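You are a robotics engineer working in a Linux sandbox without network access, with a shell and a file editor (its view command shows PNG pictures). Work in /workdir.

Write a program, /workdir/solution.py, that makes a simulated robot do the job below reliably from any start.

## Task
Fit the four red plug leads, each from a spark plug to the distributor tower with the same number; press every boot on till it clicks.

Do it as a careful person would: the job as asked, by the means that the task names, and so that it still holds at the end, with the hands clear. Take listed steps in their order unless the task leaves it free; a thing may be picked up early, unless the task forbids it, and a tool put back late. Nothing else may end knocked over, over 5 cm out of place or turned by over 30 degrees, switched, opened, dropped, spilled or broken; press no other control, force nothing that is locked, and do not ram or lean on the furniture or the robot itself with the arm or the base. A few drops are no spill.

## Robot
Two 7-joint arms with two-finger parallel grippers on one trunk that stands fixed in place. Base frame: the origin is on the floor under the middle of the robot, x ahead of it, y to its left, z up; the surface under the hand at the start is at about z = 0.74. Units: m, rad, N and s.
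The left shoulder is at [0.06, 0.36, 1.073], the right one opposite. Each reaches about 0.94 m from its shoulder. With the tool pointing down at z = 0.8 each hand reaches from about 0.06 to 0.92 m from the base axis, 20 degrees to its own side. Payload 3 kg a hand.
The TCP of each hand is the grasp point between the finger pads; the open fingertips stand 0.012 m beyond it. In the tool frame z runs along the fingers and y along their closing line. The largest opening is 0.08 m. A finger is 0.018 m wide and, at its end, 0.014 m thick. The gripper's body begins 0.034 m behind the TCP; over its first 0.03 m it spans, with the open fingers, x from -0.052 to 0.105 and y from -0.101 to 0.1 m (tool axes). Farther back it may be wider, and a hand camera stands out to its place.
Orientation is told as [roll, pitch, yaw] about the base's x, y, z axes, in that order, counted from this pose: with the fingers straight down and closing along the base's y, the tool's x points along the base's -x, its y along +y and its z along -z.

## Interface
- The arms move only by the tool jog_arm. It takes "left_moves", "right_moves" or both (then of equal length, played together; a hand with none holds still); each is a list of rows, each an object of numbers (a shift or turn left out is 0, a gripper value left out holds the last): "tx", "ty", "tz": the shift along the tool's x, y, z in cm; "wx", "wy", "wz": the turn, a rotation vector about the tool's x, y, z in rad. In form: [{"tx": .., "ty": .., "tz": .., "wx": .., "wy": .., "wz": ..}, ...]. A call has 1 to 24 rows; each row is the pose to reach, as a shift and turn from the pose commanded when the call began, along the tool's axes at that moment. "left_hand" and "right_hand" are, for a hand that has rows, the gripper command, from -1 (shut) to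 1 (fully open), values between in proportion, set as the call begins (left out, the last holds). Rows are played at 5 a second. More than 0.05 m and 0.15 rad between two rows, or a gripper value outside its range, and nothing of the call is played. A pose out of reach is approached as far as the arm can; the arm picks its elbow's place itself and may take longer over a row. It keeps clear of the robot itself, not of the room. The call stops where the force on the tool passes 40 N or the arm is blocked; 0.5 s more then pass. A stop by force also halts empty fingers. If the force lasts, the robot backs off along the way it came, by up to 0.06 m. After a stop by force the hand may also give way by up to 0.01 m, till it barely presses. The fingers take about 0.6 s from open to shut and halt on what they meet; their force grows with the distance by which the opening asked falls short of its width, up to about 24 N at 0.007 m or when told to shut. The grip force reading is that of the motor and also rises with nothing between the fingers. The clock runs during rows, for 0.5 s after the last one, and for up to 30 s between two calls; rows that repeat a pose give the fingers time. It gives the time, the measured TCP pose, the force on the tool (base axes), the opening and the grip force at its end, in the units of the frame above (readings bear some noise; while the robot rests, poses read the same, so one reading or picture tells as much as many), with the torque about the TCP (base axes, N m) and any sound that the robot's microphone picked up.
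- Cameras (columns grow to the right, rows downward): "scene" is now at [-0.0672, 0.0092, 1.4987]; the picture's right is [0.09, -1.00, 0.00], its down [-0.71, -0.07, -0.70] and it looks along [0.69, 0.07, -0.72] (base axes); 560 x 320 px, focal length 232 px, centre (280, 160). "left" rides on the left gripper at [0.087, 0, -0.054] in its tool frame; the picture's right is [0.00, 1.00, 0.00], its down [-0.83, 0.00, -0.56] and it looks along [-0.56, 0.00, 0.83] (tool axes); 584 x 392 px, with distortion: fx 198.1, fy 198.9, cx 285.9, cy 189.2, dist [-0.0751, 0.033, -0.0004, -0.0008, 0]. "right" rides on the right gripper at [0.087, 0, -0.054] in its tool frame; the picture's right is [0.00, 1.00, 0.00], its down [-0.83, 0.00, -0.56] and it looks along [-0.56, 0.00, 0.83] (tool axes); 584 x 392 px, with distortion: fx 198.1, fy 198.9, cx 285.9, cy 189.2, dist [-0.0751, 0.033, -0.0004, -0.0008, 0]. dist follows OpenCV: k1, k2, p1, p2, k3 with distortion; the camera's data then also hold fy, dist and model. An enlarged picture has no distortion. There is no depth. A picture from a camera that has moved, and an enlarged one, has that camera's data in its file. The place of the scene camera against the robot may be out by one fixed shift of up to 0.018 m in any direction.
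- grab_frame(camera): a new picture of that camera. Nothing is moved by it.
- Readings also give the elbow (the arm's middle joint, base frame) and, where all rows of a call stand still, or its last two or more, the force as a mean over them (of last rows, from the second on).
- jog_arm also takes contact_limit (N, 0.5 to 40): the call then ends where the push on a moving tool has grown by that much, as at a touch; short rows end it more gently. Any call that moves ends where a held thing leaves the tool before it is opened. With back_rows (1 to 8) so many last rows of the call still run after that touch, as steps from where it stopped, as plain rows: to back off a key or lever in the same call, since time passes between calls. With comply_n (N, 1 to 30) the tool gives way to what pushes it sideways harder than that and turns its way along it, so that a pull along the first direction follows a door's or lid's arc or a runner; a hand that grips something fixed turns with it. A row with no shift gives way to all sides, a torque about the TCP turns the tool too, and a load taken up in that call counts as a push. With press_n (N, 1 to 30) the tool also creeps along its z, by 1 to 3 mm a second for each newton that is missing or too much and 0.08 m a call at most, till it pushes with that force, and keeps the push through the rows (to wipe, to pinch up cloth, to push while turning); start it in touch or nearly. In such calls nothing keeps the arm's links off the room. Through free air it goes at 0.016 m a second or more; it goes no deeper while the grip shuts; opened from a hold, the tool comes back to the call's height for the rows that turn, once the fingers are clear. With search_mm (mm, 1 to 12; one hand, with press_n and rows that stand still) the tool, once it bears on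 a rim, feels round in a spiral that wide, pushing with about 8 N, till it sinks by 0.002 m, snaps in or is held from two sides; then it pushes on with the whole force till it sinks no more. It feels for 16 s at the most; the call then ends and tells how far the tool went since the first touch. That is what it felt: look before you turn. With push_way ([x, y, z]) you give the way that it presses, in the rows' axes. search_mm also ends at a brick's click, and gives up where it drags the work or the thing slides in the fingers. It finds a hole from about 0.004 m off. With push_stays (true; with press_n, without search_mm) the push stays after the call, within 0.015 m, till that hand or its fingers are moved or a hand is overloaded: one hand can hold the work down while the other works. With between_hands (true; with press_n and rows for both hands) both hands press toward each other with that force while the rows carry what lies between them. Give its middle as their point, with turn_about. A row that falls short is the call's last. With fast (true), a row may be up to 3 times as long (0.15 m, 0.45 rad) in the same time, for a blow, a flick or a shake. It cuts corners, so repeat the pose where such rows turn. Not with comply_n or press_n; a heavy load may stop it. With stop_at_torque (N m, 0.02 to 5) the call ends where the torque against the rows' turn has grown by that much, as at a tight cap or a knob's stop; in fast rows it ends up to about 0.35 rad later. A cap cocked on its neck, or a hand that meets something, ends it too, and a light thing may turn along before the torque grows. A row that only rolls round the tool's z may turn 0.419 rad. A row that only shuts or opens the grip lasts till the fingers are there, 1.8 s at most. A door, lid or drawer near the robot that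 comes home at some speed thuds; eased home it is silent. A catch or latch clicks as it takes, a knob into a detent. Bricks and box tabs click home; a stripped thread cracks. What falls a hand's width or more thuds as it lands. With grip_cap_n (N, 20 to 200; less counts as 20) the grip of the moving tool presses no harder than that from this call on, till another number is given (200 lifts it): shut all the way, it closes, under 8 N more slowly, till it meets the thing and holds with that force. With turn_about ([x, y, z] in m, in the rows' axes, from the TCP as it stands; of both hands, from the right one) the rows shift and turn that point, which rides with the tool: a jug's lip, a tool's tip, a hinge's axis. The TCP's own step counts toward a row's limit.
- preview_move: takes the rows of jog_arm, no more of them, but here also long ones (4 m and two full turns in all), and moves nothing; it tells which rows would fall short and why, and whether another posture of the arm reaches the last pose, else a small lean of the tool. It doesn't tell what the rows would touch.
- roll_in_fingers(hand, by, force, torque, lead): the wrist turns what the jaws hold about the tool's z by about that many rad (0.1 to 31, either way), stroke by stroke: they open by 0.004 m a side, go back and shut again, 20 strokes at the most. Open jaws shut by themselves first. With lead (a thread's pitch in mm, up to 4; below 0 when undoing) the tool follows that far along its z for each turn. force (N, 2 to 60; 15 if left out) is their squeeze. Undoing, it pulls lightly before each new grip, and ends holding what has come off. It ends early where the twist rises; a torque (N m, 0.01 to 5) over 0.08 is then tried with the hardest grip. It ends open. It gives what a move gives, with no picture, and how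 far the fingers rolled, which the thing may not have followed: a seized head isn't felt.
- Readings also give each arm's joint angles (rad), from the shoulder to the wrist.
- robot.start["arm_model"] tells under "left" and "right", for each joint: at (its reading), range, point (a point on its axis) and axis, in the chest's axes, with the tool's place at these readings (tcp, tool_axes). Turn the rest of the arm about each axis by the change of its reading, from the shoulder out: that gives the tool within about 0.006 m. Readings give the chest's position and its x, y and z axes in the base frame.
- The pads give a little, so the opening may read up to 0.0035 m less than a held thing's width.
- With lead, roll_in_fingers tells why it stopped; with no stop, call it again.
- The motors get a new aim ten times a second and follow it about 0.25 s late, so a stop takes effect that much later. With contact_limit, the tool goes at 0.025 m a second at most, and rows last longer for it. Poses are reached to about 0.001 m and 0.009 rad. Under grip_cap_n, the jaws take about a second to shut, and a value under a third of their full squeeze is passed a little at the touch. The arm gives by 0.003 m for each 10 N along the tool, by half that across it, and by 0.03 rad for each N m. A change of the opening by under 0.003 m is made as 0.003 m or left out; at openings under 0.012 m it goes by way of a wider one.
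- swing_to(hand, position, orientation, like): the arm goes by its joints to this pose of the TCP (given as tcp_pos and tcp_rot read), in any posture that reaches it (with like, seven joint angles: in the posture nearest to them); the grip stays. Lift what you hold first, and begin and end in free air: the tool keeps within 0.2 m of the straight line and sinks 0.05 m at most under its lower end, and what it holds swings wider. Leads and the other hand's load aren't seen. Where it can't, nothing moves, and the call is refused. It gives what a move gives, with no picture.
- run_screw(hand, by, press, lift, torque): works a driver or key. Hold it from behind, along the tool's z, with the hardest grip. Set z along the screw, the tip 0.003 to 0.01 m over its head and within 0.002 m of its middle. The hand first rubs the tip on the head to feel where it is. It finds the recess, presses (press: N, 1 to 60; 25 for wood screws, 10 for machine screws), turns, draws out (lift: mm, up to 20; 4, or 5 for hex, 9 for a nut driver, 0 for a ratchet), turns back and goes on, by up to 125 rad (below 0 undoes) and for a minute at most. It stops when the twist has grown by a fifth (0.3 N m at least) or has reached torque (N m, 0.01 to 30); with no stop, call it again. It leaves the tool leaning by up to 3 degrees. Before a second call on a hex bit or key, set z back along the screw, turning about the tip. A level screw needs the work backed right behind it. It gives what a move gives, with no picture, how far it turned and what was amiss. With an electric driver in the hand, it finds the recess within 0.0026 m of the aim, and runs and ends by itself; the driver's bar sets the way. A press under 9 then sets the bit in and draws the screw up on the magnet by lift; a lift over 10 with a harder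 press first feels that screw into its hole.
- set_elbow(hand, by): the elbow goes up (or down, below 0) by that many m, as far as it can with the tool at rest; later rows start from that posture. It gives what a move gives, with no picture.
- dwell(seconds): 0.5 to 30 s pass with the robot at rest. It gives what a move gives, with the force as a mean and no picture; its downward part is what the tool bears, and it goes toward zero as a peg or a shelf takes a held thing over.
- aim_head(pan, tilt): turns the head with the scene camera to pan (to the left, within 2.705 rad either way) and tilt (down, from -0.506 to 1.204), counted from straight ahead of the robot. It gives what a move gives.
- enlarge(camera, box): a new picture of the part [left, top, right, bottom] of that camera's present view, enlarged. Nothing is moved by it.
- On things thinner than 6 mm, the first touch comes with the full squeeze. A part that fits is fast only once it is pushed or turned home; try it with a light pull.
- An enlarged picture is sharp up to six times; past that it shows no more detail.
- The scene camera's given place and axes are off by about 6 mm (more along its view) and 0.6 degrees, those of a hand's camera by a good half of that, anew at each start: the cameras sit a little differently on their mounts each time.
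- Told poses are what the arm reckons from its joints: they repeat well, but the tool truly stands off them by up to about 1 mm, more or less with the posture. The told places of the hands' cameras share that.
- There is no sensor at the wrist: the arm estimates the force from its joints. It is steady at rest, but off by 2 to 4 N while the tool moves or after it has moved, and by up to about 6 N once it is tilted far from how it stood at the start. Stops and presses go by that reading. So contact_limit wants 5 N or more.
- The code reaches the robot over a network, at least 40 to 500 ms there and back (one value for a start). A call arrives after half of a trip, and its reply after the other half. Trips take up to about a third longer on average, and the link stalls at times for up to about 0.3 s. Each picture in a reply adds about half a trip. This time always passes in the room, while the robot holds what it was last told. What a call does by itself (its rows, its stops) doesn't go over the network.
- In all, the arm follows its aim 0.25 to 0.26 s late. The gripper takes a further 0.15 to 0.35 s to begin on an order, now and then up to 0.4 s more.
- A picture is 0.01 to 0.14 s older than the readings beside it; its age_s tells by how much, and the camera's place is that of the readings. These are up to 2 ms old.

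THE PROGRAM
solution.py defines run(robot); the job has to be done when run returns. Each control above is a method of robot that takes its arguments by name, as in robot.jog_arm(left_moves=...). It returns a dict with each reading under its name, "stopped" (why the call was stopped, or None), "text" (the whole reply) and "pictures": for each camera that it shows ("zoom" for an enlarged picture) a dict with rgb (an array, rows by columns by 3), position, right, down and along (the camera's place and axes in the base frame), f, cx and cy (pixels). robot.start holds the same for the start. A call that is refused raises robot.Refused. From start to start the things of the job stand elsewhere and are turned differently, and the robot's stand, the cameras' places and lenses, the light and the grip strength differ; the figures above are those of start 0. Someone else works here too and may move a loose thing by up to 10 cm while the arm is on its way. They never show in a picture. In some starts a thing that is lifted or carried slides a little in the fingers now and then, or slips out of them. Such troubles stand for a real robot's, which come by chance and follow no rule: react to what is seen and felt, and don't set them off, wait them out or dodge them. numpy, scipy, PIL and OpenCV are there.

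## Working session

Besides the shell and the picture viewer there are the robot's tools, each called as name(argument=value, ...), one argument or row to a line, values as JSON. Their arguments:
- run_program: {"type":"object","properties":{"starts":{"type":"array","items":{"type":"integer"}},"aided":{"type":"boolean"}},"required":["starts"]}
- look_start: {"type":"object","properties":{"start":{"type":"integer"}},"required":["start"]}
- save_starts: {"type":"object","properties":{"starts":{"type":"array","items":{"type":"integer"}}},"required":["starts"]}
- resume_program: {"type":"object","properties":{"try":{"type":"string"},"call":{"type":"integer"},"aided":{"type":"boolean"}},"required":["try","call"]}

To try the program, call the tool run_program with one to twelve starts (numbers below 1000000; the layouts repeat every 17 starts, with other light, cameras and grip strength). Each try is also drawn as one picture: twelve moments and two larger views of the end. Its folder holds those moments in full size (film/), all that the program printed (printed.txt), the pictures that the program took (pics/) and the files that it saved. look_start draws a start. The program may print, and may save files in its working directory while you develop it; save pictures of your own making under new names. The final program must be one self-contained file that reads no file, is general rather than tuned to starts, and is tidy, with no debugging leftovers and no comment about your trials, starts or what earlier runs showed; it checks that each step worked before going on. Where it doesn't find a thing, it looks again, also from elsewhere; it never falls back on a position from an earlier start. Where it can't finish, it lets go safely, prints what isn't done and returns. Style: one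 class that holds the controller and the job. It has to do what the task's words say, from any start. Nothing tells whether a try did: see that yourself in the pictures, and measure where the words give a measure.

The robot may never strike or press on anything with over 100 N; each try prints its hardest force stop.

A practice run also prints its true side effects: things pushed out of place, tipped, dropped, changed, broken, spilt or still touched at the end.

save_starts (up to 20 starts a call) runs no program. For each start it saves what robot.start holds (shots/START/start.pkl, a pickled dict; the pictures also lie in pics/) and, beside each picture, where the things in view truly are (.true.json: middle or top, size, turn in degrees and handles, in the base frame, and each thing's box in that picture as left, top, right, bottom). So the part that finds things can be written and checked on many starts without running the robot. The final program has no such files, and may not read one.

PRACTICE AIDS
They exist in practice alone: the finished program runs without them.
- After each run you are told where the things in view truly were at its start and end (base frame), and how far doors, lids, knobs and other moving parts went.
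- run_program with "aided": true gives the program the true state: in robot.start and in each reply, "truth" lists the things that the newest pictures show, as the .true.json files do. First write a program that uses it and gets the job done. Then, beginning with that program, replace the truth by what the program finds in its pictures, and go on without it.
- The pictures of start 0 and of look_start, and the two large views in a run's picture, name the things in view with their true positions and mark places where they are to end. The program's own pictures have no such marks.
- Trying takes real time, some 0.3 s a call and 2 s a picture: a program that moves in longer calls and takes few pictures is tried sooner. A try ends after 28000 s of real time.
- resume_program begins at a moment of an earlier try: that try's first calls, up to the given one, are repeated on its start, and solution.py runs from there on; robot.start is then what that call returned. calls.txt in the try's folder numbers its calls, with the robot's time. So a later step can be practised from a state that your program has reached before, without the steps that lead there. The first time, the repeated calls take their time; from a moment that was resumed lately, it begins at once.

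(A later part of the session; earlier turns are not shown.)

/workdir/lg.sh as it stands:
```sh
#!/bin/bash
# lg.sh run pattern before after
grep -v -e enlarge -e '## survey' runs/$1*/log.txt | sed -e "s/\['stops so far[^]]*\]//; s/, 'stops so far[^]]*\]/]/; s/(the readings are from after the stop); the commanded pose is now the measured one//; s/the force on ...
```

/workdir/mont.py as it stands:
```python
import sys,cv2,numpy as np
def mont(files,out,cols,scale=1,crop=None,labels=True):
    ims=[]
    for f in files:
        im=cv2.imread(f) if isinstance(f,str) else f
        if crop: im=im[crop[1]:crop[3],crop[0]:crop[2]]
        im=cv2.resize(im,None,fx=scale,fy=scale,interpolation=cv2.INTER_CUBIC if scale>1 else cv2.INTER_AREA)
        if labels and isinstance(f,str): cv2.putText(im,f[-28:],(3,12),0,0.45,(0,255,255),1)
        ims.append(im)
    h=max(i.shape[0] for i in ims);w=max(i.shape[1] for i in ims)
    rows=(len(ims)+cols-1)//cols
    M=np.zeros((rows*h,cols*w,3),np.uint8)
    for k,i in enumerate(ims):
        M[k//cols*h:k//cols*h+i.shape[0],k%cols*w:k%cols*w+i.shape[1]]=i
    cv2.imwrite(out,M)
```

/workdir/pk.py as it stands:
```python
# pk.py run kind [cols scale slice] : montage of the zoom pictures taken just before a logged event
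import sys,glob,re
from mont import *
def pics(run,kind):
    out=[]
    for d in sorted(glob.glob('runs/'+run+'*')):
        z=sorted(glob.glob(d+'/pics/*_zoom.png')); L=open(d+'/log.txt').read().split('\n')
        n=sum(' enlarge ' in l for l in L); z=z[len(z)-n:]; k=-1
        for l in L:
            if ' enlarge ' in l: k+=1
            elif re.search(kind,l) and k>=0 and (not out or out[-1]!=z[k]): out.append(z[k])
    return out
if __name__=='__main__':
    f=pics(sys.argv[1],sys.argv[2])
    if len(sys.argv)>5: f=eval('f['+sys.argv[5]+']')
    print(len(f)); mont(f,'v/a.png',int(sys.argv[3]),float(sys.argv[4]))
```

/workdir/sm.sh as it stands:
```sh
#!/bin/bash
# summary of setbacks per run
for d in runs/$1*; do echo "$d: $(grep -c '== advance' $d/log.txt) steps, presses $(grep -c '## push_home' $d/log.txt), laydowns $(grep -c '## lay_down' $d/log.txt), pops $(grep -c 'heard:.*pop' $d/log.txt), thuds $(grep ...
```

run_program(
  starts=[107,108,109,110,111,112,113,114],
)

```text
start 107: the program ran to its end; ended at 338 s after 207 calls; force stops 0; side effects: none; picture: runs/029_start107/film.png
truly, at the start (base frame, m): plug lead middle [0.533, -0.005, 0.745]; lead boot middle [0.534, 0.182, 0.749], turned 0.0 degrees; lead boot middle [0.531, -0.192, 0.749], turned 179.0 degrees; plug lead middle [0.574, -0.012, 0.745]; lead boot middle [0.574, 0.175, 0.749], turned 0.0 degrees; lead boot middle [0.574, -0.199, 0.749], turned 179.0 degrees; plug lead middle [0.611, -0.024, 0.745]; lead boot middle [0.611, 0.163, 0.749], turned 0.0 degrees; lead boot middle [0.611, -0.211, 0.749], turned 179.0 degrees; plug lead middle [0.662, 0.015, 0.745]; lead boot middle [0.69, 0.2, 0.749], turned -12.0 degrees; lead boot middle [0.65,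 -0.172, 0.749], turned 178.0 degrees; red tape gun middle [0.652, 0.374, 0.769], turned 10.0 degrees
truly, at the end (base frame, m): plug lead middle [0.774, -0.031, 0.959]; lead boot middle [0.734, 0.003, 0.863], turned -76.0 degrees; lead boot middle [0.813, -0.058, 0.856], turned -108.0 degrees; plug lead middle [0.775, -0.085, 0.958]; lead boot middle [0.734, -0.043, 0.864], turned 14.0 degrees; lead boot middle [0.813, -0.134, 0.856], turned -102.0 degrees; plug lead middle [0.752, -0.009, 0.957]; lead boot middle [0.813, 0.018, 0.856], turned -74.0 degrees; lead boot middle [0.688, -0.043, 0.863], turned -108.0 degrees; plug lead middle [0.756, 0.045, 0.955]; lead boot middle [0.813, 0.094, 0.857], turned -80.0 degrees; lead boot middle [0.688, 0.003, 0.863], turned 152.0 degrees; red tape gun middle [0.652, 0.374, 0.769], turned 10.0 degrees; sold label middle [0.858, 0.31, 0.815], turned -90.0 degrees; caliper pad middle [0.665, -0.545, 0.78], turned -90.0 degrees; caliper pad middle [0.617, -0.545, 0.78], turned -90.0 degrees
truly, parts that move: shipping carton right wall turns from 90 (shut) to 0 (open) degrees: 2 at the start, 2 to 2 on the way, 2 at the end; shipping carton right top flap turns from 90 (shut) to 0 (open) degrees: -0 at the start, -0 to -0 on the way, -0 at the end
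Setback: the free boot of the lead does not stand as it should.
All four leads are fitted.

start 108: the program ran to its end; ended at 331 s after 209 calls; force stops 0; side effects: none; picture: runs/029_start108/film.png
truly, at the start (base frame, m): plug lead middle [0.449, 0.073, 0.745]; lead boot middle [0.434, 0.259, 0.749], turned 5.0 degrees; lead boot middle [0.463, -0.114, 0.749], turned -176.0 degrees; plug lead middle [0.577, 0.143, 0.745]; lead boot middle [0.516, 0.32, 0.749], turned 19.0 degrees; lead boot middle [0.638, -0.034, 0.749], turned -163.0 degrees; plug lead middle [0.557, 0.066, 0.745]; lead boot middle [0.56, 0.253, 0.75], turned -30.0 degrees; lead boot middle [0.558, -0.121, 0.749], turned -180.0 degrees; plug lead middle [0.671, 0.153, 0.75]; lead boot middle [0.645, 0.338, 0.75], turned 6.0 degrees; lead boot middle [0.67, -0.033, 0.75], turned 179.0 degrees; red tape gun middle [0.602, 0.474, 0.769], turned 10.0 degrees; sold label middle [0.808, 0.41, 0.815], turned -90.0 degrees; label feeder middle [0.834, 0.41, 0.777], turned -90.0 degrees
truly, at the end (base frame, m): plug lead middle [0.722, 0.068, 0.958]; lead boot middle [0.684, 0.103, 0.863], turned -76.0 degrees; lead boot middle [0.763, 0.042, 0.856], turned -118.0 degrees; plug lead middle [0.704, 0.086, 0.958]; lead boot middle [0.763, 0.118, 0.856], turned -89.0 degrees; lead boot middle [0.638, 0.057, 0.864], turned -94.0 degrees; plug lead middle [0.725, 0.015, 0.957]; lead boot middle [0.684, 0.057, 0.863], turned 16.0 degrees; lead boot middle [0.763, -0.034, 0.856], turned -106.0 degrees; plug lead middle [0.699, 0.152, 0.954]; lead boot middle [0.763, 0.195, 0.856], turned 79.0 degrees; lead boot middle [0.638, 0.103, 0.863], turned 15.0 degrees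; red tape gun middle [0.602, 0.474, 0.769], turned 10.0 degrees; sold label middle [0.808, 0.41, 0.815], turned -90.0 degrees; caliper pad middle [0.615, -0.445, 0.78], turned -90.0 degrees; caliper pad middle [0.567, -0.445, 0.78], turned -90.0 degrees
truly, parts that move: shipping carton right wall turns from 90 (shut) to 0 (open) degrees: 2 at the start, 2 to 2 on the way, 2 at the end
Setback: the free boot of the lead does not stand as it should.
All four leads are fitted.

start 109: the program ran to its end; ended at 393 s after 213 calls; force stops 0; side effects: none; picture: runs/029_start109/film.png
truly, at the start (base frame, m): plug lead middle [0.462, -0.001, 0.745]; lead boot middle [0.439, 0.184, 0.749], turned 7.0 degrees; lead boot middle [0.484, -0.187, 0.749], turned -174.0 degrees; plug lead middle [0.509, 0.067, 0.745]; lead boot middle [0.513, 0.254, 0.749], turned -1.0 degrees; lead boot middle [0.505, -0.12, 0.749], turned 178.0 degrees; plug lead middle [0.602, 0.024, 0.745]; lead boot middle [0.557, 0.205, 0.749], turned 11.0 degrees; lead boot middle [0.661, -0.153, 0.749], turned -161.0 degrees; plug lead middle [0.614, 0.078, 0.748]; lead boot middle [0.617, 0.265, 0.749], turned 0.0 degrees; lead boot middle [0.589, -0.107, 0.749], turned 171.0 degrees; red tape gun middle [0.602, 0.424, 0.769], turned 10.0 degrees; caliper pad middle [0.567, -0.495, 0.78], turned -90.0 degrees; caliper pad middle [0.615, -0.495, 0.78], turned -90.0 degrees; pad shim middle [0.665, -0.495, 0.786], turned -90.0 degrees
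truly, at the end (base frame, m): plug lead middle [0.724, 0.02, 0.959]; lead boot middle [0.684, 0.053, 0.863], turned -83.0 degrees; lead boot middle [0.763, -0.008, 0.856], turned -116.0 degrees; plug lead middle [0.724, -0.034, 0.957]; lead boot middle [0.683, 0.007, 0.863], turned 20.0 degrees; lead boot middle [0.763, -0.084, 0.856], turned -104.0 degrees; plug lead middle [0.701, 0.041, 0.957]; lead boot middle [0.763, 0.068, 0.856], turned -88.0 degrees; lead boot middle [0.638, 0.007, 0.863], turned -96.0 degrees; plug lead middle [0.706, 0.098, 0.955]; lead boot middle [0.763, 0.144, 0.856], turned -88.0 degrees; lead boot middle [0.638, 0.053, 0.863], turned 175.0 degrees; red tape gun middle [0.602, 0.424, 0.769], turned 10.0 degrees; sold label middle [0.808, 0.36, 0.815], turned -90.0 degrees; caliper pad middle [0.615, -0.495, 0.78], turned -90.0 degrees; caliper pad middle [0.567, -0.495, 0.78], turned -90.0 degrees
truly, parts that move: shipping carton right wall turns from 90 (shut) to 0 (open) degrees: 2 at the start, 2 to 2 on the way, 2 at the end; shipping carton right bottom flap turns from 90 (shut) to 0 (open) degrees: -0 at the start, -0 to -0 on the way, -0 at the end
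All four leads are fitted.

start 110: the program ran to its end; ended at 318 s after 201 calls; force stops 0; side effects: none; picture: runs/029_start110/film.png
truly, at the start (base frame, m): plug lead middle [0.498, 0.039, 0.745]; lead boot middle [0.5, 0.226, 0.749], turned 0.0 degrees; lead boot middle [0.496, -0.149, 0.749], turned 179.0 degrees; plug lead middle [0.553, 0.012, 0.745]; lead boot middle [0.54, 0.199, 0.749], turned 4.0 degrees; lead boot middle [0.565, -0.175, 0.749], turned -177.0 degrees; plug lead middle [0.602, -0.058, 0.745]; lead boot middle [0.606, 0.129, 0.749], turned -1.0 degrees; lead boot middle [0.597, -0.245, 0.749], turned 178.0 degrees; plug lead middle [0.695, -0.015, 0.751]; lead boot middle [0.723, 0.17, 0.749], turned 171.0 degrees; lead boot middle [0.69, -0.202, 0.75], turned -1.0 degrees; caliper pad middle [0.617, -0.545, 0.78], turned -90.0 degrees; red tape gun middle [0.652, 0.374, 0.769], turned 10.0 degrees; caliper pad middle [0.665, -0.545, 0.78], turned -90.0 degrees; pad shim middle [0.715, -0.545, 0.786], turned -90.0 degrees
truly, at the end (base frame, m): plug lead middle [0.774, -0.031, 0.959]; lead boot middle [0.734, 0.004, 0.863], turned -80.0 degrees; lead boot middle [0.813, -0.058, 0.856], turned -109.0 degrees; plug lead middle [0.777, -0.085, 0.957]; lead boot middle [0.734, -0.043, 0.863], turned 10.0 degrees; lead boot middle [0.813, -0.134, 0.856], turned -110.0 degrees; plug lead middle [0.753, -0.01, 0.957]; lead boot middle [0.813, 0.018, 0.856], turned -82.0 degrees; lead boot middle [0.688, -0.043, 0.863], turned -102.0 degrees; plug lead middle [0.745, 0.055, 0.955]; lead boot middle [0.813, 0.095, 0.857], turned 167.0 degrees; lead boot middle [0.687, 0.003, 0.864], turned -77.0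 degrees; red tape gun middle [0.652, 0.374, 0.769], turned 10.0 degrees; sold label middle [0.858, 0.31, 0.815], turned -90.0 degrees; caliper pad middle [0.665, -0.545, 0.78], turned -90.0 degrees; caliper pad middle [0.617, -0.545, 0.78], turned -90.0 degrees
truly, parts that move: shipping carton right wall turns from 90 (shut) to 0 (open) degrees: 2 at the start, 2 to 2 on the way, 2 at the end; shipping carton right top flap turns from 90 (shut) to 0 (open) degrees: -0 at the start, -0 to -0 on the way, -0 at the end
All four leads are fitted.

start 111: the program ran to its end; ended at 353 s after 214 calls; force stops 0; side effects: none; picture: runs/029_start111/film.png
truly, at the start (base frame, m): plug lead middle [0.459, -0.04, 0.745]; lead boot middle [0.433, 0.145, 0.749], turned 8.0 degrees; lead boot middle [0.485, -0.226, 0.749], turned -173.0 degrees; plug lead middle [0.52, -0.078, 0.745]; lead boot middle [0.515, 0.109, 0.749], turned 2.0 degrees; lead boot middle [0.524, -0.265, 0.749], turned -179.0 degrees; plug lead middle [0.628, 0.017, 0.748]; lead boot middle [0.628, 0.204, 0.749], turned 1.0 degrees; lead boot middle [0.617, -0.17, 0.75], turned -176.0 degrees; plug lead middle [0.68, -0.004, 0.75]; lead boot middle [0.665, 0.182, 0.749], turned 4.0 degrees; lead boot middle [0.681, -0.191, 0.75], turned -179.0 degrees; red tape gun middle [0.602, 0.324, 0.769], turned 10.0 degrees; sold label middle [0.808, 0.26, 0.815], turned -90.0 degrees
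truly, at the end (base frame, m): plug lead middle [0.724, -0.081, 0.959]; lead boot middle [0.684, -0.046, 0.863], turned -85.0 degrees; lead boot middle [0.763, -0.108, 0.856], turned -107.0 degrees; plug lead middle [0.726, -0.135, 0.958]; lead boot middle [0.684, -0.093, 0.864], turned 5.0 degrees; lead boot middle [0.763, -0.184, 0.856], turned -105.0 degrees; plug lead middle [0.704, -0.059, 0.957]; lead boot middle [0.763, -0.031, 0.856], turned -58.0 degrees; lead boot middle [0.638, -0.093, 0.863], turned -129.0 degrees; plug lead middle [0.705, -0.001, 0.954]; lead boot middle [0.763, 0.045, 0.856], turned -12.0 degrees; lead boot middle [0.638, -0.047, 0.864], turned 108.0 degrees; red tape gun middle [0.602, 0.324, 0.769], turned 10.0 degrees; sold label middle [0.808, 0.26, 0.815], turned -90.0 degrees; caliper pad middle [0.615, -0.595, 0.78], turned -90.0 degrees; caliper pad middle [0.567, -0.595, 0.78], turned -90.0 degrees
truly, parts that move: shipping carton right wall turns from 90 (shut) to 0 (open) degrees: 2 at the start, 2 to 2 on the way, 2 at the end; shipping carton right bottom flap turns from 90 (shut) to 0 (open) degrees: -0 at the start, -0 to -0 on the way, -0 at the end; shipping carton right top flap turns from 90 (shut) to 0 (open) degrees: -0 at the start, -0 to -0 on the way, -0 at the end
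All four leads are fitted.

start 112: the program ran to its end; ended at 301 s after 199 calls; force stops 0; side effects: none; picture: runs/029_start112/film.png
truly, at the start (base frame, m): plug lead middle [0.47, 0.088, 0.745]; lead boot middle [0.475, 0.274, 0.749], turned -1.0 degrees; lead boot middle [0.463, -0.099, 0.749], turned 177.0 degrees; plug lead middle [0.518, 0.013, 0.745]; lead boot middle [0.523, 0.2, 0.749], turned -1.0 degrees; lead boot middle [0.512, -0.174, 0.749], turned 177.0 degrees; plug lead middle [0.561, 0.026, 0.745]; lead boot middle [0.561, 0.213, 0.749], turned 0.0 degrees; lead boot middle [0.561, -0.161, 0.749], turned 179.0 degrees; plug lead middle [0.603, 0.006, 0.745]; lead boot middle [0.613, 0.193, 0.751], turned -154.0 degrees; lead boot middle [0.587, -0.18, 0.751], turned -38.0 degrees; red tape gun middle [0.602, 0.424, 0.769], turned 10.0 degrees; sold label middle [0.808, 0.36, 0.815], turned -90.0 degrees; pad shim middle [0.665, -0.495, 0.786], turned -90.0 degrees; caliper pad middle [0.615, -0.495, 0.78], turned -90.0 degrees
truly, at the end (base frame, m): plug lead middle [0.725, 0.021, 0.959]; lead boot middle [0.684, 0.054, 0.863], turned -58.0 degrees; lead boot middle [0.763, -0.008, 0.856], turned -115.0 degrees; plug lead middle [0.726, -0.035, 0.957]; lead boot middle [0.684, 0.007, 0.863], turned 17.0 degrees; lead boot middle [0.763, -0.084, 0.856], turned -103.0 degrees; plug lead middle [0.702, 0.042, 0.958]; lead boot middle [0.763, 0.068, 0.857], turned -82.0 degrees; lead boot middle [0.638, 0.007, 0.863], turned -102.0 degrees; plug lead middle [0.696, 0.103, 0.955]; lead boot middle [0.763, 0.144, 0.856], turned 111.0 degrees; lead boot middle [0.638, 0.053, 0.863], turned -32.0 degrees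; red tape gun middle [0.602, 0.424, 0.769], turned 10.0 degrees; sold label middle [0.808, 0.36, 0.815], turned -90.0 degrees; caliper pad middle [0.615, -0.495, 0.78], turned -90.0 degrees; caliper pad middle [0.567, -0.495, 0.78], turned -90.0 degrees
truly, parts that move: shipping carton right wall turns from 90 (shut) to 0 (open) degrees: 2 at the start, 2 to 2 on the way, 2 at the end; shipping carton right top flap turns from 90 (shut) to 0 (open) degrees: -0 at the start, -0 to -0 on the way, -0 at the end
All four leads are fitted.

start 113: the program ran to its end; ended at 537 s after 266 calls; force stops 0; side effects: none; picture: runs/029_start113/film.png
truly, at the start (base frame, m): plug lead middle [0.504, -0.148, 0.745]; lead boot middle [0.488, 0.038, 0.749], turned 5.0 degrees; lead boot middle [0.519, -0.335, 0.749], turned -176.0 degrees; plug lead middle [0.567, -0.099, 0.745]; lead boot middle [0.572, 0.088, 0.749], turned -1.0 degrees; lead boot middle [0.562, -0.286, 0.749], turned 177.0 degrees; plug lead middle [0.69, -0.136, 0.748]; lead boot middle [0.69, 0.051, 0.75], turned -173.0 degrees; lead boot middle [0.693, -0.323, 0.749], turned -1.0 degrees; plug lead middle [0.693, -0.073, 0.751]; lead boot middle [0.728, 0.111, 0.749], turned 171.0 degrees; lead boot middle [0.666, -0.258, 0.749], turned -9.0 degrees; red tape gun middle [0.652, 0.274, 0.769], turned 10.0 degrees; sold label middle [0.858, 0.21, 0.815], turned -90.0 degrees
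truly, at the end (base frame, m): plug lead middle [0.775, -0.13, 0.959]; lead boot middle [0.734, -0.097, 0.863], turned -83.0 degrees; lead boot middle [0.813, -0.158, 0.856], turned -108.0 degrees; plug lead middle [0.777, -0.185, 0.957]; lead boot middle [0.734, -0.143, 0.863], turned 9.0 degrees; lead boot middle [0.813, -0.234, 0.856], turned -103.0 degrees; plug lead middle [0.756, -0.054, 0.954]; lead boot middle [0.813, -0.006, 0.856], turned -68.0 degrees; lead boot middle [0.688, -0.097, 0.863], turned 151.0 degrees; plug lead middle [0.744, -0.109, 0.957]; lead boot middle [0.813, -0.082, 0.856], turned -165.0 degrees; lead boot middle [0.688, -0.143, 0.863], turned -15.0 degrees; red tape gun middle [0.652, 0.274, 0.769], turned 10.0 degrees; sold label middle [0.858, 0.21, 0.815], turned -90.0 degrees; caliper pad middle [0.665, -0.645, 0.78], turned -90.0 degrees; caliper pad middle [0.617, -0.645, 0.78], turned -90.0 degrees
truly, parts that move: shipping carton right wall turns from 90 (shut) to 0 (open) degrees: 2 at the start, 2 to 2 on the way, 2 at the end; shipping carton right bottom flap turns from 90 (shut) to 0 (open) degrees: -0 at the start, -0 to -0 on the way, -0 at the end
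Setback: the free boot of the lead does not stand as it should.
Setback: a pose is out of reach.
Setback: a pose is out of reach.
Setback: the free boot of the lead does not stand as it should.
Setback: a pose is out of reach.
Setback: a pose is out of reach.
Setback: a pose is out of reach.
Setback: a pose is out of reach.
All four leads are fitted.

start 114: the program ran to its end; ended at 426 s after 208 calls; force stops 0; side effects: none; picture: runs/029_start114/film.png
truly, at the start (base frame, m): plug lead middle [0.512, -0.029, 0.748]; lead boot middle [0.486, 0.154, 0.75], turned 14.0 degrees; lead boot middle [0.512, -0.216, 0.75], turned -179.0 degrees; plug lead middle [0.516, 0.04, 0.748]; lead boot middle [0.493, 0.226, 0.749], turned 3.0 degrees; lead boot middle [0.553, -0.143, 0.749], turned -165.0 degrees; plug lead middle [0.593, -0.06, 0.745]; lead boot middle [0.606, 0.127, 0.749], turned -3.0 degrees; lead boot middle [0.58, -0.247, 0.749], turned 175.0 degrees; plug lead middle [0.654, 0.034, 0.745]; lead boot middle [0.643, 0.22, 0.749], turned 4.0 degrees; lead boot middle [0.664, -0.153, 0.749], turned -178.0 degrees; caliper pad middle [0.617, -0.545, 0.78], turned -90.0 degrees; caliper pad middle [0.665, -0.545, 0.78], turned -90.0 degrees; pad shim middle [0.715, -0.545, 0.786], turned -90.0 degrees; red tape gun middle [0.652, 0.374, 0.769], turned 10.0 degrees
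truly, at the end (base frame, m): plug lead middle [0.775, -0.028, 0.957]; lead boot middle [0.734, 0.003, 0.863], turned 2.0 degrees; lead boot middle [0.813, -0.058, 0.856], turned 163.0 degrees; plug lead middle [0.775, -0.085, 0.957]; lead boot middle [0.734, -0.043, 0.863], turned 20.0 degrees; lead boot middle [0.813, -0.134, 0.856], turned -101.0 degrees; plug lead middle [0.752, -0.01, 0.957]; lead boot middle [0.813, 0.018, 0.856], turned -86.0 degrees; lead boot middle [0.688, -0.043, 0.863], turned -100.0 degrees; plug lead middle [0.754, 0.048, 0.955]; lead boot middle [0.813, 0.095, 0.856], turned -100.0 degrees; lead boot middle [0.688, 0.003, 0.863], turned -180.0 degrees; red tape gun middle [0.652, 0.374, 0.769], turned 10.0 degrees; sold label middle [0.858, 0.31, 0.815], turned -90.0 degrees; caliper pad middle [0.665, -0.545, 0.78], turned -90.0 degrees; caliper pad middle [0.617, -0.545, 0.78], turned -90.0 degrees
truly, parts that move: shipping carton right wall turns from 90 (shut) to 0 (open) degrees: 2 at the start, 2 to 2 on the way, 2 at the end
Setback: the free boot of the lead does not stand as it should.
All four leads are fitted.
```

```bash
cd /workdir && ./sm.sh 029
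```

```text
runs/029_start107: 15 steps, presses 8, laydowns 1, pops 0, thuds 0, minlean 39.2
  !! take_far_boot RuntimeError('the free boot of the lead does not stand as it should')
runs/029_start108: 15 steps, presses 8, laydowns 1, pops 0, thuds 0, minlean 31.4
  !! take_far_boot RuntimeError('the free boot of the lead does not stand as it should')
runs/029_start109: 16 steps, presses 8, laydowns 2, pops 0, thuds 0, minlean 33.4
runs/029_start110: 14 steps, presses 8, laydowns 1, pops 0, thuds 0, minlean 40.4
runs/029_start111: 16 steps, presses 8, laydowns 2, pops 0, thuds 0, minlean 38.2
runs/029_start112: 14 steps, presses 8, laydowns 1, pops 0, thuds 0, minlean 36.4
runs/029_start113: 24 steps, presses 8, laydowns 2, pops 0, thuds 0, minlean 39.1
  !! take_far_boot RuntimeError('the free boot of the lead does not stand as it should')
  !! take_far_boot RuntimeError('a pose is out of reach')
  !! take_far_boot RuntimeError('a pose is out of reach')
  !! take_far_boot RuntimeError('the free boot of the lead does not stand as it should')
  !! take_far_boot RuntimeError('a pose is out of reach')
  !! take_far_boot RuntimeError('a pose is out of reach')
  !! take_far_boot RuntimeError('a pose is out of reach')
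  !! take_far_boot RuntimeError('a pose is out of reach')
runs/029_start114: 15 steps, presses 8, laydowns 1, pops 0, thuds 0, minlean 38.5
  !! take_far_boot RuntimeError('the free boot of the lead does not stand as it should')
```

```bash
cd /workdir && ./lg.sh 029_start113 'out of reach' 3 1 330 | grep -v '^--' | cut -c1-330 | head -70; python3 pk.py 029 '!! find_slanted' 3 1
```

```text
  ## find_engine [] -> {camera=scene seen=[ True  True  True  True  True]}  cpu 1.2
3 R 5.9 12 [0.681, -0.4501, 0.9835] [0.002, -0.087, 1.4] F [0.6, 1.1, 0.1] w 0.08 q [-0.0, 0.3, -0.2, 1.9, 0.2, 1.0, -1.7]  
4 R 9.6 0 [0.6809, -0.45, 0.9835] [0.005, -0.084, 1.403] F [1.0, 1.3, 0.0] w 0.08 q [-1.2, 0.9, 1.4, 1.8, -0.9, 1.2, -1.0]  
5 L 12.6 10 [0.7448, -0.1256, 1.0027] [-0.002, -0.26, 0.002] F [2.0, 0.0, -0.4] w 0.08 q [0.6, 1.2, 0.1, 0.5, -0.2, 1.3, 0.7]  ['left hand out of reach, approached as far as the arm can: row 10 (row 10: the arm is stretched; short by 0.006 m and 0.0 rad)']
  ## sight_engine [left 180 75] -> {camera=left seen=[ True  True  True  True  True]}  cpu 0.4
== advance [] ['left'] at call 26
27 L 66.0 11 [0.5706, 0.1178, 1.1266] [-0.002, 0.52, -1.571] F [1.2, 1.4, 0.1] w 0.0181 q [0.5, 0.2, 0.1, 1.7, -0.4, 1.6, -0.9]  
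  ## choose_landing [-1] -> [ 0.6113 -0.3005  0.74  ]  cpu 0.0
29 L 70.4 12 [0.5972, -0.0769, 1.1] [-0.002, 0.52, -1.571] F [-0.4, 2.6, 1.0] w 0.0181 q [0.8, 1.0, 0.1, 0.5, -0.5, 2.0, -0.9]  ['left hand out of reach, approached as far as the arm can: row 9 (row 9: the arm is stretched; short by 0.024 m and 0.0 rad)']
30 L 73.0 8 [0.5696, 0.1176, 1.1269] [0.002, 0.522, -1.571] F [0.5, 0.9, -0.5] w 0.0181 q [0.5, 0.2, 0.2, 1.7, -0.5, 1.6, -0.9]  
31 L 74.3 2 [0.5703, 0.118, 1.0744] [0.003, 0.522, -1.569] F [0.8, 1.7, 0.2] w 0.0181 q [0.4, 0.2, 0.2, 1.8, -0.5, 1.5, -0.8]  
32 L 77.6 0 [0.5706, 0.1183, 1.0747] [0.007, 0.522, -1.567] F [-0.7, 2.0, 0.7] w 0.0181 q [-0.5, 0.7, 1.4, 1.7, -0.9, 1.8, -0.5]  
  !! take_far_boot RuntimeError('a pose is out of reach')
== advance [] ['left'] at call 32
33 L 79.9 7 [0.5704, 0.1171, 1.1264] [-0.002, 0.523, -1.573] F [2.7, 1.8, 0.0] w 0.0181 q [-0.5, 0.6, 1.4, 1.6, -0.9, 1.9, -0.6]  
  ## choose_landing [-1] -> [ 0.6112 -0.2605  0.74  ]  cpu 0.0
35 L 84.8 11 [0.6019, -0.071, 1.0978] [-0.001, 0.525, -1.567] F [1.0, 2.4, 0.8] w 0.0181 q [0.6, 1.1, 0.9, 0.4, -1.2, 2.2, -0.8]  ['left hand out of reach, approached as far as the arm can: row 9 (row 9: the arm is stretched; short by 0.016 m and 0.0 rad)']
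36 L 87.5 8 [0.5699, 0.1163, 1.1265] [-0.002, 0.523, -1.569] F [-0.3, 1.3, -0.2] w 0.0181 q [-0.5, 0.6, 1.4, 1.6, -0.9, 1.8, -0.6]  
37 L 88.8 2 [0.5699, 0.117, 1.0734] [-0.002, 0.523, -1.576] F [1.1, 1.5, 0.7] w 0.0181 q [-0.5, 0.6, 1.3, 1.7, -0.9, 1.7, -0.6]  
38 L 90.7 0 [0.5703, 0.1173, 1.0736] [-0.004, 0.522, -1.576] F [0.2, 2.5, -0.3] w 0.0181 q [-0.5, 0.7, 1.4, 1.7, -0.9, 1.8, -0.5]  
  !! take_far_boot RuntimeError('a pose is out of reach')
== advance [] ['left'] at call 38
204 R 419.2 8 [0.6511, -0.4394, 0.9831] [0.002, -0.087, 1.4] F [-0.1, 0.0, 0.1] w 0.027 q [-1.3, 0.6, 1.2, 2.0, -0.6, 1.0, -1.2]  
205 L 423.1 15 [0.569, 0.1179, 1.1265] [0.002, 0.525, -1.567] F [2.3, 1.8, 2.3] w 0.0181 q [-0.5, 0.6, 1.4, 1.6, -0.9, 1.9, -0.6]  
  ## choose_landing [-1] -> [ 0.5713 -0.3005  0.74  ]  cpu 0.0
207 L 427.0 12 [0.5706, -0.1004, 1.0984] [0.0, 0.52, -1.567] F [0.8, 1.0, -0.5] w 0.0181 q [0.6, 1.1, 0.9, 0.5, -1.1, 2.2, -0.7]  ['left hand out of reach, approached as far as the arm can: row 10 (row 10: the arm is stretched; short by 0.025 m and 0.0 rad)']
208 L 430.0 9 [0.5685, 0.1188, 1.126] [0.002, 0.524, -1.568] F [2.1, 1.9, 0.4] w 0.0181 q [-0.4, 0.5, 1.3, 1.6, -0.8, 1.8, -0.7]  
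209 L 431.4 2 [0.5693, 0.1184, 1.0743] [0.002, 0.525, -1.568] F [0.7, 2.5, 0.5] w 0.0181 q [-0.4, 0.5, 1.2, 1.7, -0.8, 1.7, -0.6]  
210 L 432.7 0 [0.5689, 0.1183, 1.0739] [0.002, 0.525, -1.569] F [0.3, 1.7, 0.2] w 0.0181 q [-0.5, 0.7, 1.4, 1.7, -0.9, 1.8, -0.5]  
  !! take_far_boot RuntimeError('a pose is out of reach')
== advance [2, 4, 3, 5, 1, 7] ['left'] at call 210
211 L 435.1 7 [0.5713, 0.1174, 1.1267] [0.002, 0.525, -1.567] F [1.6, 0.7, 0.7] w 0.0181 q [-0.5, 0.6, 1.4, 1.6, -0.9, 1.9, -0.6]  
  ## choose_landing [-1] -> [ 0.5712 -0.2605  0.74  ]  cpu 0.0
213 L 438.9 11 [0.5702, -0.1021, 1.0936] [0.0, 0.525, -1.569] F [0.8, 0.7, 0.6] w 0.0181 q [0.6, 1.1, 0.9, 0.4, -1.2, 2.2, -0.7]  ['left hand out of reach, approached as far as the arm can: row 10 (row 10: the arm is stretched; short by 0.009 m and 0.0 rad)']
214 L 441.9 9 [0.5706, 0.1179, 1.1263] [0.0, 0.522, -1.567] F [1.0, 2.4, 0.1] w 0.0181 q [-0.5, 0.6, 1.4, 1.6, -0.9, 1.9, -0.6]  
215 L 443.3 2 [0.5711, 0.1182, 1.0738] [0.002, 0.522, -1.567] F [1.0, 2.4, 0.5] w 0.0181 q [-0.5, 0.7, 1.4, 1.7, -1.0, 1.8, -0.5]  
216 L 444.5 0 [0.5707, 0.1177, 1.074] [0.0, 0.522, -1.569] F [1.3, 2.5, 0.4] w 0.0181 q [-0.5, 0.7, 1.4, 1.7, -1.0, 1.8, -0.5]  
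  !! take_far_boot RuntimeError('a pose is out of reach')
== advance [2, 4, 3, 5, 1, 7] ['left'] at call 216
217 L 446.8 7 [0.5711, 0.1184, 1.1266] [0.0, 0.522, -1.567] F [0.6, 3.2, 0.3] w 0.0181 q [-0.5, 0.6, 1.4, 1.6, -0.9, 1.9, -0.6]  
  ## choose_landing [-1] -> [ 0.5313 -0.3006  0.74  ]  cpu 0.0
219 L 450.7 12 [0.5359, -0.1301, 1.094] [0.002, 0.524, -1.568] F [0.2, 2.2, 1.0] w 0.0181 q [0.7, 1.1, 0.9, 0.4, -1.1, 2.2, -0.7]  ['left hand out of reach, approached as far as the arm can: row 11 (row 11: the arm is stretched; short by 0.02 m and 0.0 rad)']
220 L 453.9 11 [0.5717, 0.1186, 1.1264] [0.002, 0.524, -1.569] F [1.2, 2.1, -0.2] w 0.0181 q [-0.4, 0.4, 1.2, 1.6, -0.7, 1.7, -0.7]  
221 L 455.3 2 [0.5711, 0.1184, 1.0733] [0.004, 0.525, -1.568] F [0.0, 1.8, 2.0] w 0.0181 q [-0.4, 0.5, 1.1, 1.7, -0.8, 1.7, -0.6]  
222 L 456.8 0 [0.5712, 0.1181, 1.0732] [-0.003, 0.524, -1.573] F [0.7, 1.7, 0.2] w 0.0181 q [-0.5, 0.7, 1.4, 1.7, -1.0, 1.8, -0.5]  
  !! take_far_boot RuntimeError('a pose is out of reach')
== advance [2, 4, 3, 5, 1, 7] ['left'] at call 222
223 L 459.1 7 [0.5696, 0.1179, 1.1265] [0.008, 0.525, -1.56] F [1.0, 1.6, 1.2] w 0.0181 q [-0.5, 0.6, 1.4, 1.6, -0.9, 1.9, -0.6]  
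  ## choose_landing [-1] -> [ 0.6014 -0.3205  0.74  ]  cpu 0.0
225 L 462.6 13 [0.5895, -0.0811, 1.1024] [0.004, 0.527, -1.569] F [1.3, 0.9, 1.0] w 0.0181 q [0.6, 1.1, 1.0, 0.5, -1.2, 2.2, -0.7]  ['left hand out of reach, approached as far as the arm can: row 9 (row 9: the arm is stretched; short by 0.017 m and 0.0 rad)']
226 L 465.5 9 [0.5689, 0.1177, 1.1259] [0.007, 0.522, -1.564] F [1.9, 1.3, -0.1] w 0.0181 q [-0.5, 0.6, 1.4, 1.6, -0.9, 1.9, -0.6]  
227 L 467.1 2 [0.5686, 0.1176, 1.0736] [0.007, 0.522, -1.564] F [1.1, 1.1, 0.3] w 0.0181 q [-0.5, 0.7, 1.4, 1.7, -1.0, 1.8, -0.5]  
228 L 468.2 0 [0.5685, 0.1174, 1.0737] [0.007, 0.522, -1.564] F [1.1, 1.1, 0.4] w 0.0181 q [-0.5, 0.7, 1.4, 1.7, -1.0, 1.8, -0.5]  
  !! take_far_boot RuntimeError('a pose is out of reach')
== advance [2, 4, 3, 5, 1, 7] ['left'] at call 228
5
```

View /workdir/v/a.png

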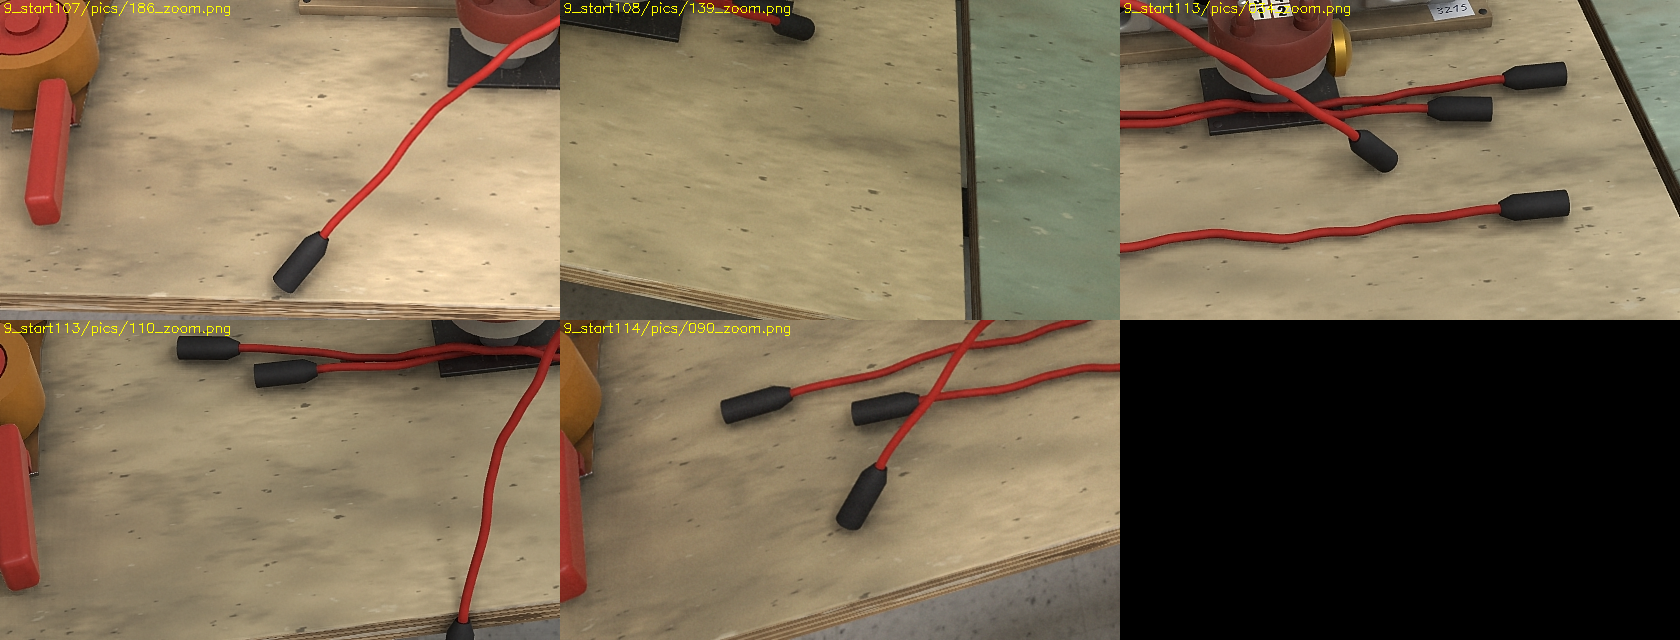

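```bash
cd /workdir && python3 - <<'EOF'
import glob
from pk import *
f=pics('029','!! find_slanted'); out=[]
for p in f:
    z=sorted(glob.glob(p.rsplit('/',1)[0]+'/*_zoom.png')); out.append(z[z.index(p)-1])
mont(out,'v/a.png',3,1)
EOF
for s in 107 108 114; do ./lg.sh 029_start$s '!! find_slanted' 8 0 170; done
```

```text
150 R 238.6 7 [0.6489, -0.1698, 0.7537] [0.004, -0.007, 1.548] F [-0.2, 0.2, -0.2] w 0.0364 q [-0.5, 1.1, 0.9, 1.8, -1.1, 0.9, -0.6]  
151 R 239.9 2 [0.6488, -0.1698, 0.7536] [0.004, -0.007, 1.548] F [-0.5, 0.1, -0.1] w 0.018 q [-0.5, 1.1, 0.9, 1.8, -1.1, 0.9, -0.6]  
  ## take_boot [] -> None  cpu 0.5
== advance [2, 4, 3, 5, 1, 7] ['right'] at call 151
152 R 244.2 18 [0.5696, -0.2552, 1.1246] [-0.005, -0.258, 1.572] F [-0.7, -0.2, -0.6] w 0.018 q [-1.5, 0.8, 1.9, 2.1, -0.5, 1.2, -0.9]  
  ## choose_landing [1] -> [0.5706 0.1608 0.74  ]  cpu 0.0
154 R 247.7 12 [0.57, 0.0337, 1.0856] [-0.002, -0.262, 1.569] F [-1.0, -0.9, 1.0] w 0.018 q [-0.5, 0.6, 1.4, 1.8, -0.5, 1.0, -0.6]  
155 R 250.6 11 [0.5693, -0.1554, 0.9183] [0.004, -0.612, 1.56] F [-0.9, 1.2, 0.0] w 0.018 q [-1.1, 1.0, 1.3, 2.3, -0.6, 0.6, -1.0]  
  !! find_slanted RuntimeError('the free boot of the lead does not stand as it should')
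108 L 168.1 7 [0.5197, 0.3101, 0.7566] [0.004, 0.785, -1.367] F [1.7, 4.3, 3.5] w 0.0362 q [-0.8, 1.2, 1.1, 2.1, -1.6, 1.8, -0.1]  
109 L 169.5 2 [0.5197, 0.3101, 0.7566] [0.004, 0.785, -1.367] F [1.8, 4.6, 3.3] w 0.0183 q [-0.8, 1.2, 1.1, 2.1, -1.6, 1.8, -0.1]  
  ## take_boot [] -> None  cpu 0.8
== advance [2, 4, 3, 5] ['left'] at call 109
110 L 173.3 16 [0.5231, 0.3195, 1.1267] [-0.004, 0.524, -1.567] F [0.2, 3.5, 0.4] w 0.0183 q [-1.2, 1.0, 2.0, 2.1, -1.2, 2.0, -0.6]  
  ## choose_landing [-1] -> [ 0.5214 -0.0999  0.74  ]  cpu 0.0
112 L 176.9 12 [0.5209, 0.0276, 1.0895] [-0.002, 0.52, -1.573] F [0.4, 3.9, 0.0] w 0.0183 q [-0.3, 0.8, 1.5, 1.6, -1.0, 2.0, -0.3]  
113 L 179.7 11 [0.5216, 0.2183, 0.921] [0.0, 0.174, -1.571] F [-0.8, 1.0, 0.7] w 0.0183 q [-1.1, 1.1, 1.6, 2.3, -1.3, 1.5, -0.4]  
  !! find_slanted RuntimeError('the free boot of the lead does not stand as it should')
63 R 130.6 8 [0.5045, -0.2021, 0.7566] [0.002, 0.789, 1.651] F [-0.9, -0.8, 0.6] w 0.036 q [-0.3, 0.9, 0.9, 2.1, -1.3, 1.5, -0.2]  
64 R 132.4 2 [0.5045, -0.2021, 0.7567] [0.002, 0.789, 1.651] F [-0.7, -0.9, 0.6] w 0.018 q [-0.3, 0.9, 0.9, 2.1, -1.3, 1.5, -0.2]  
  ## take_boot [] -> None  cpu 1.0
== advance [2, 4] ['right'] at call 64
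65 R 136.8 17 [0.5704, -0.2598, 1.1269] [0.0, 0.52, 1.573] F [-0.1, 1.3, -1.9] w 0.018 q [-1.2, 0.3, 1.7, 1.9, -0.7, 1.6, -0.9]  
  ## choose_landing [1] -> [0.5401 0.1597 0.74  ]  cpu 0.0
67 R 141.7 12 [0.5393, 0.0335, 1.0872] [0.0, 0.523, 1.572] F [-0.4, -0.4, -1.3] w 0.018 q [0.1, 0.7, 1.1, 1.3, -0.9, 1.9, -0.5]  
68 R 145.0 11 [0.5414, -0.1596, 0.9214] [-0.005, 0.175, 1.567] F [-1.2, 1.8, -2.0] w 0.018 q [-0.8, 0.6, 1.3, 2.2, -0.9, 1.1, -0.5]  
  !! find_slanted RuntimeError('the free boot of the lead does not stand as it should')
```

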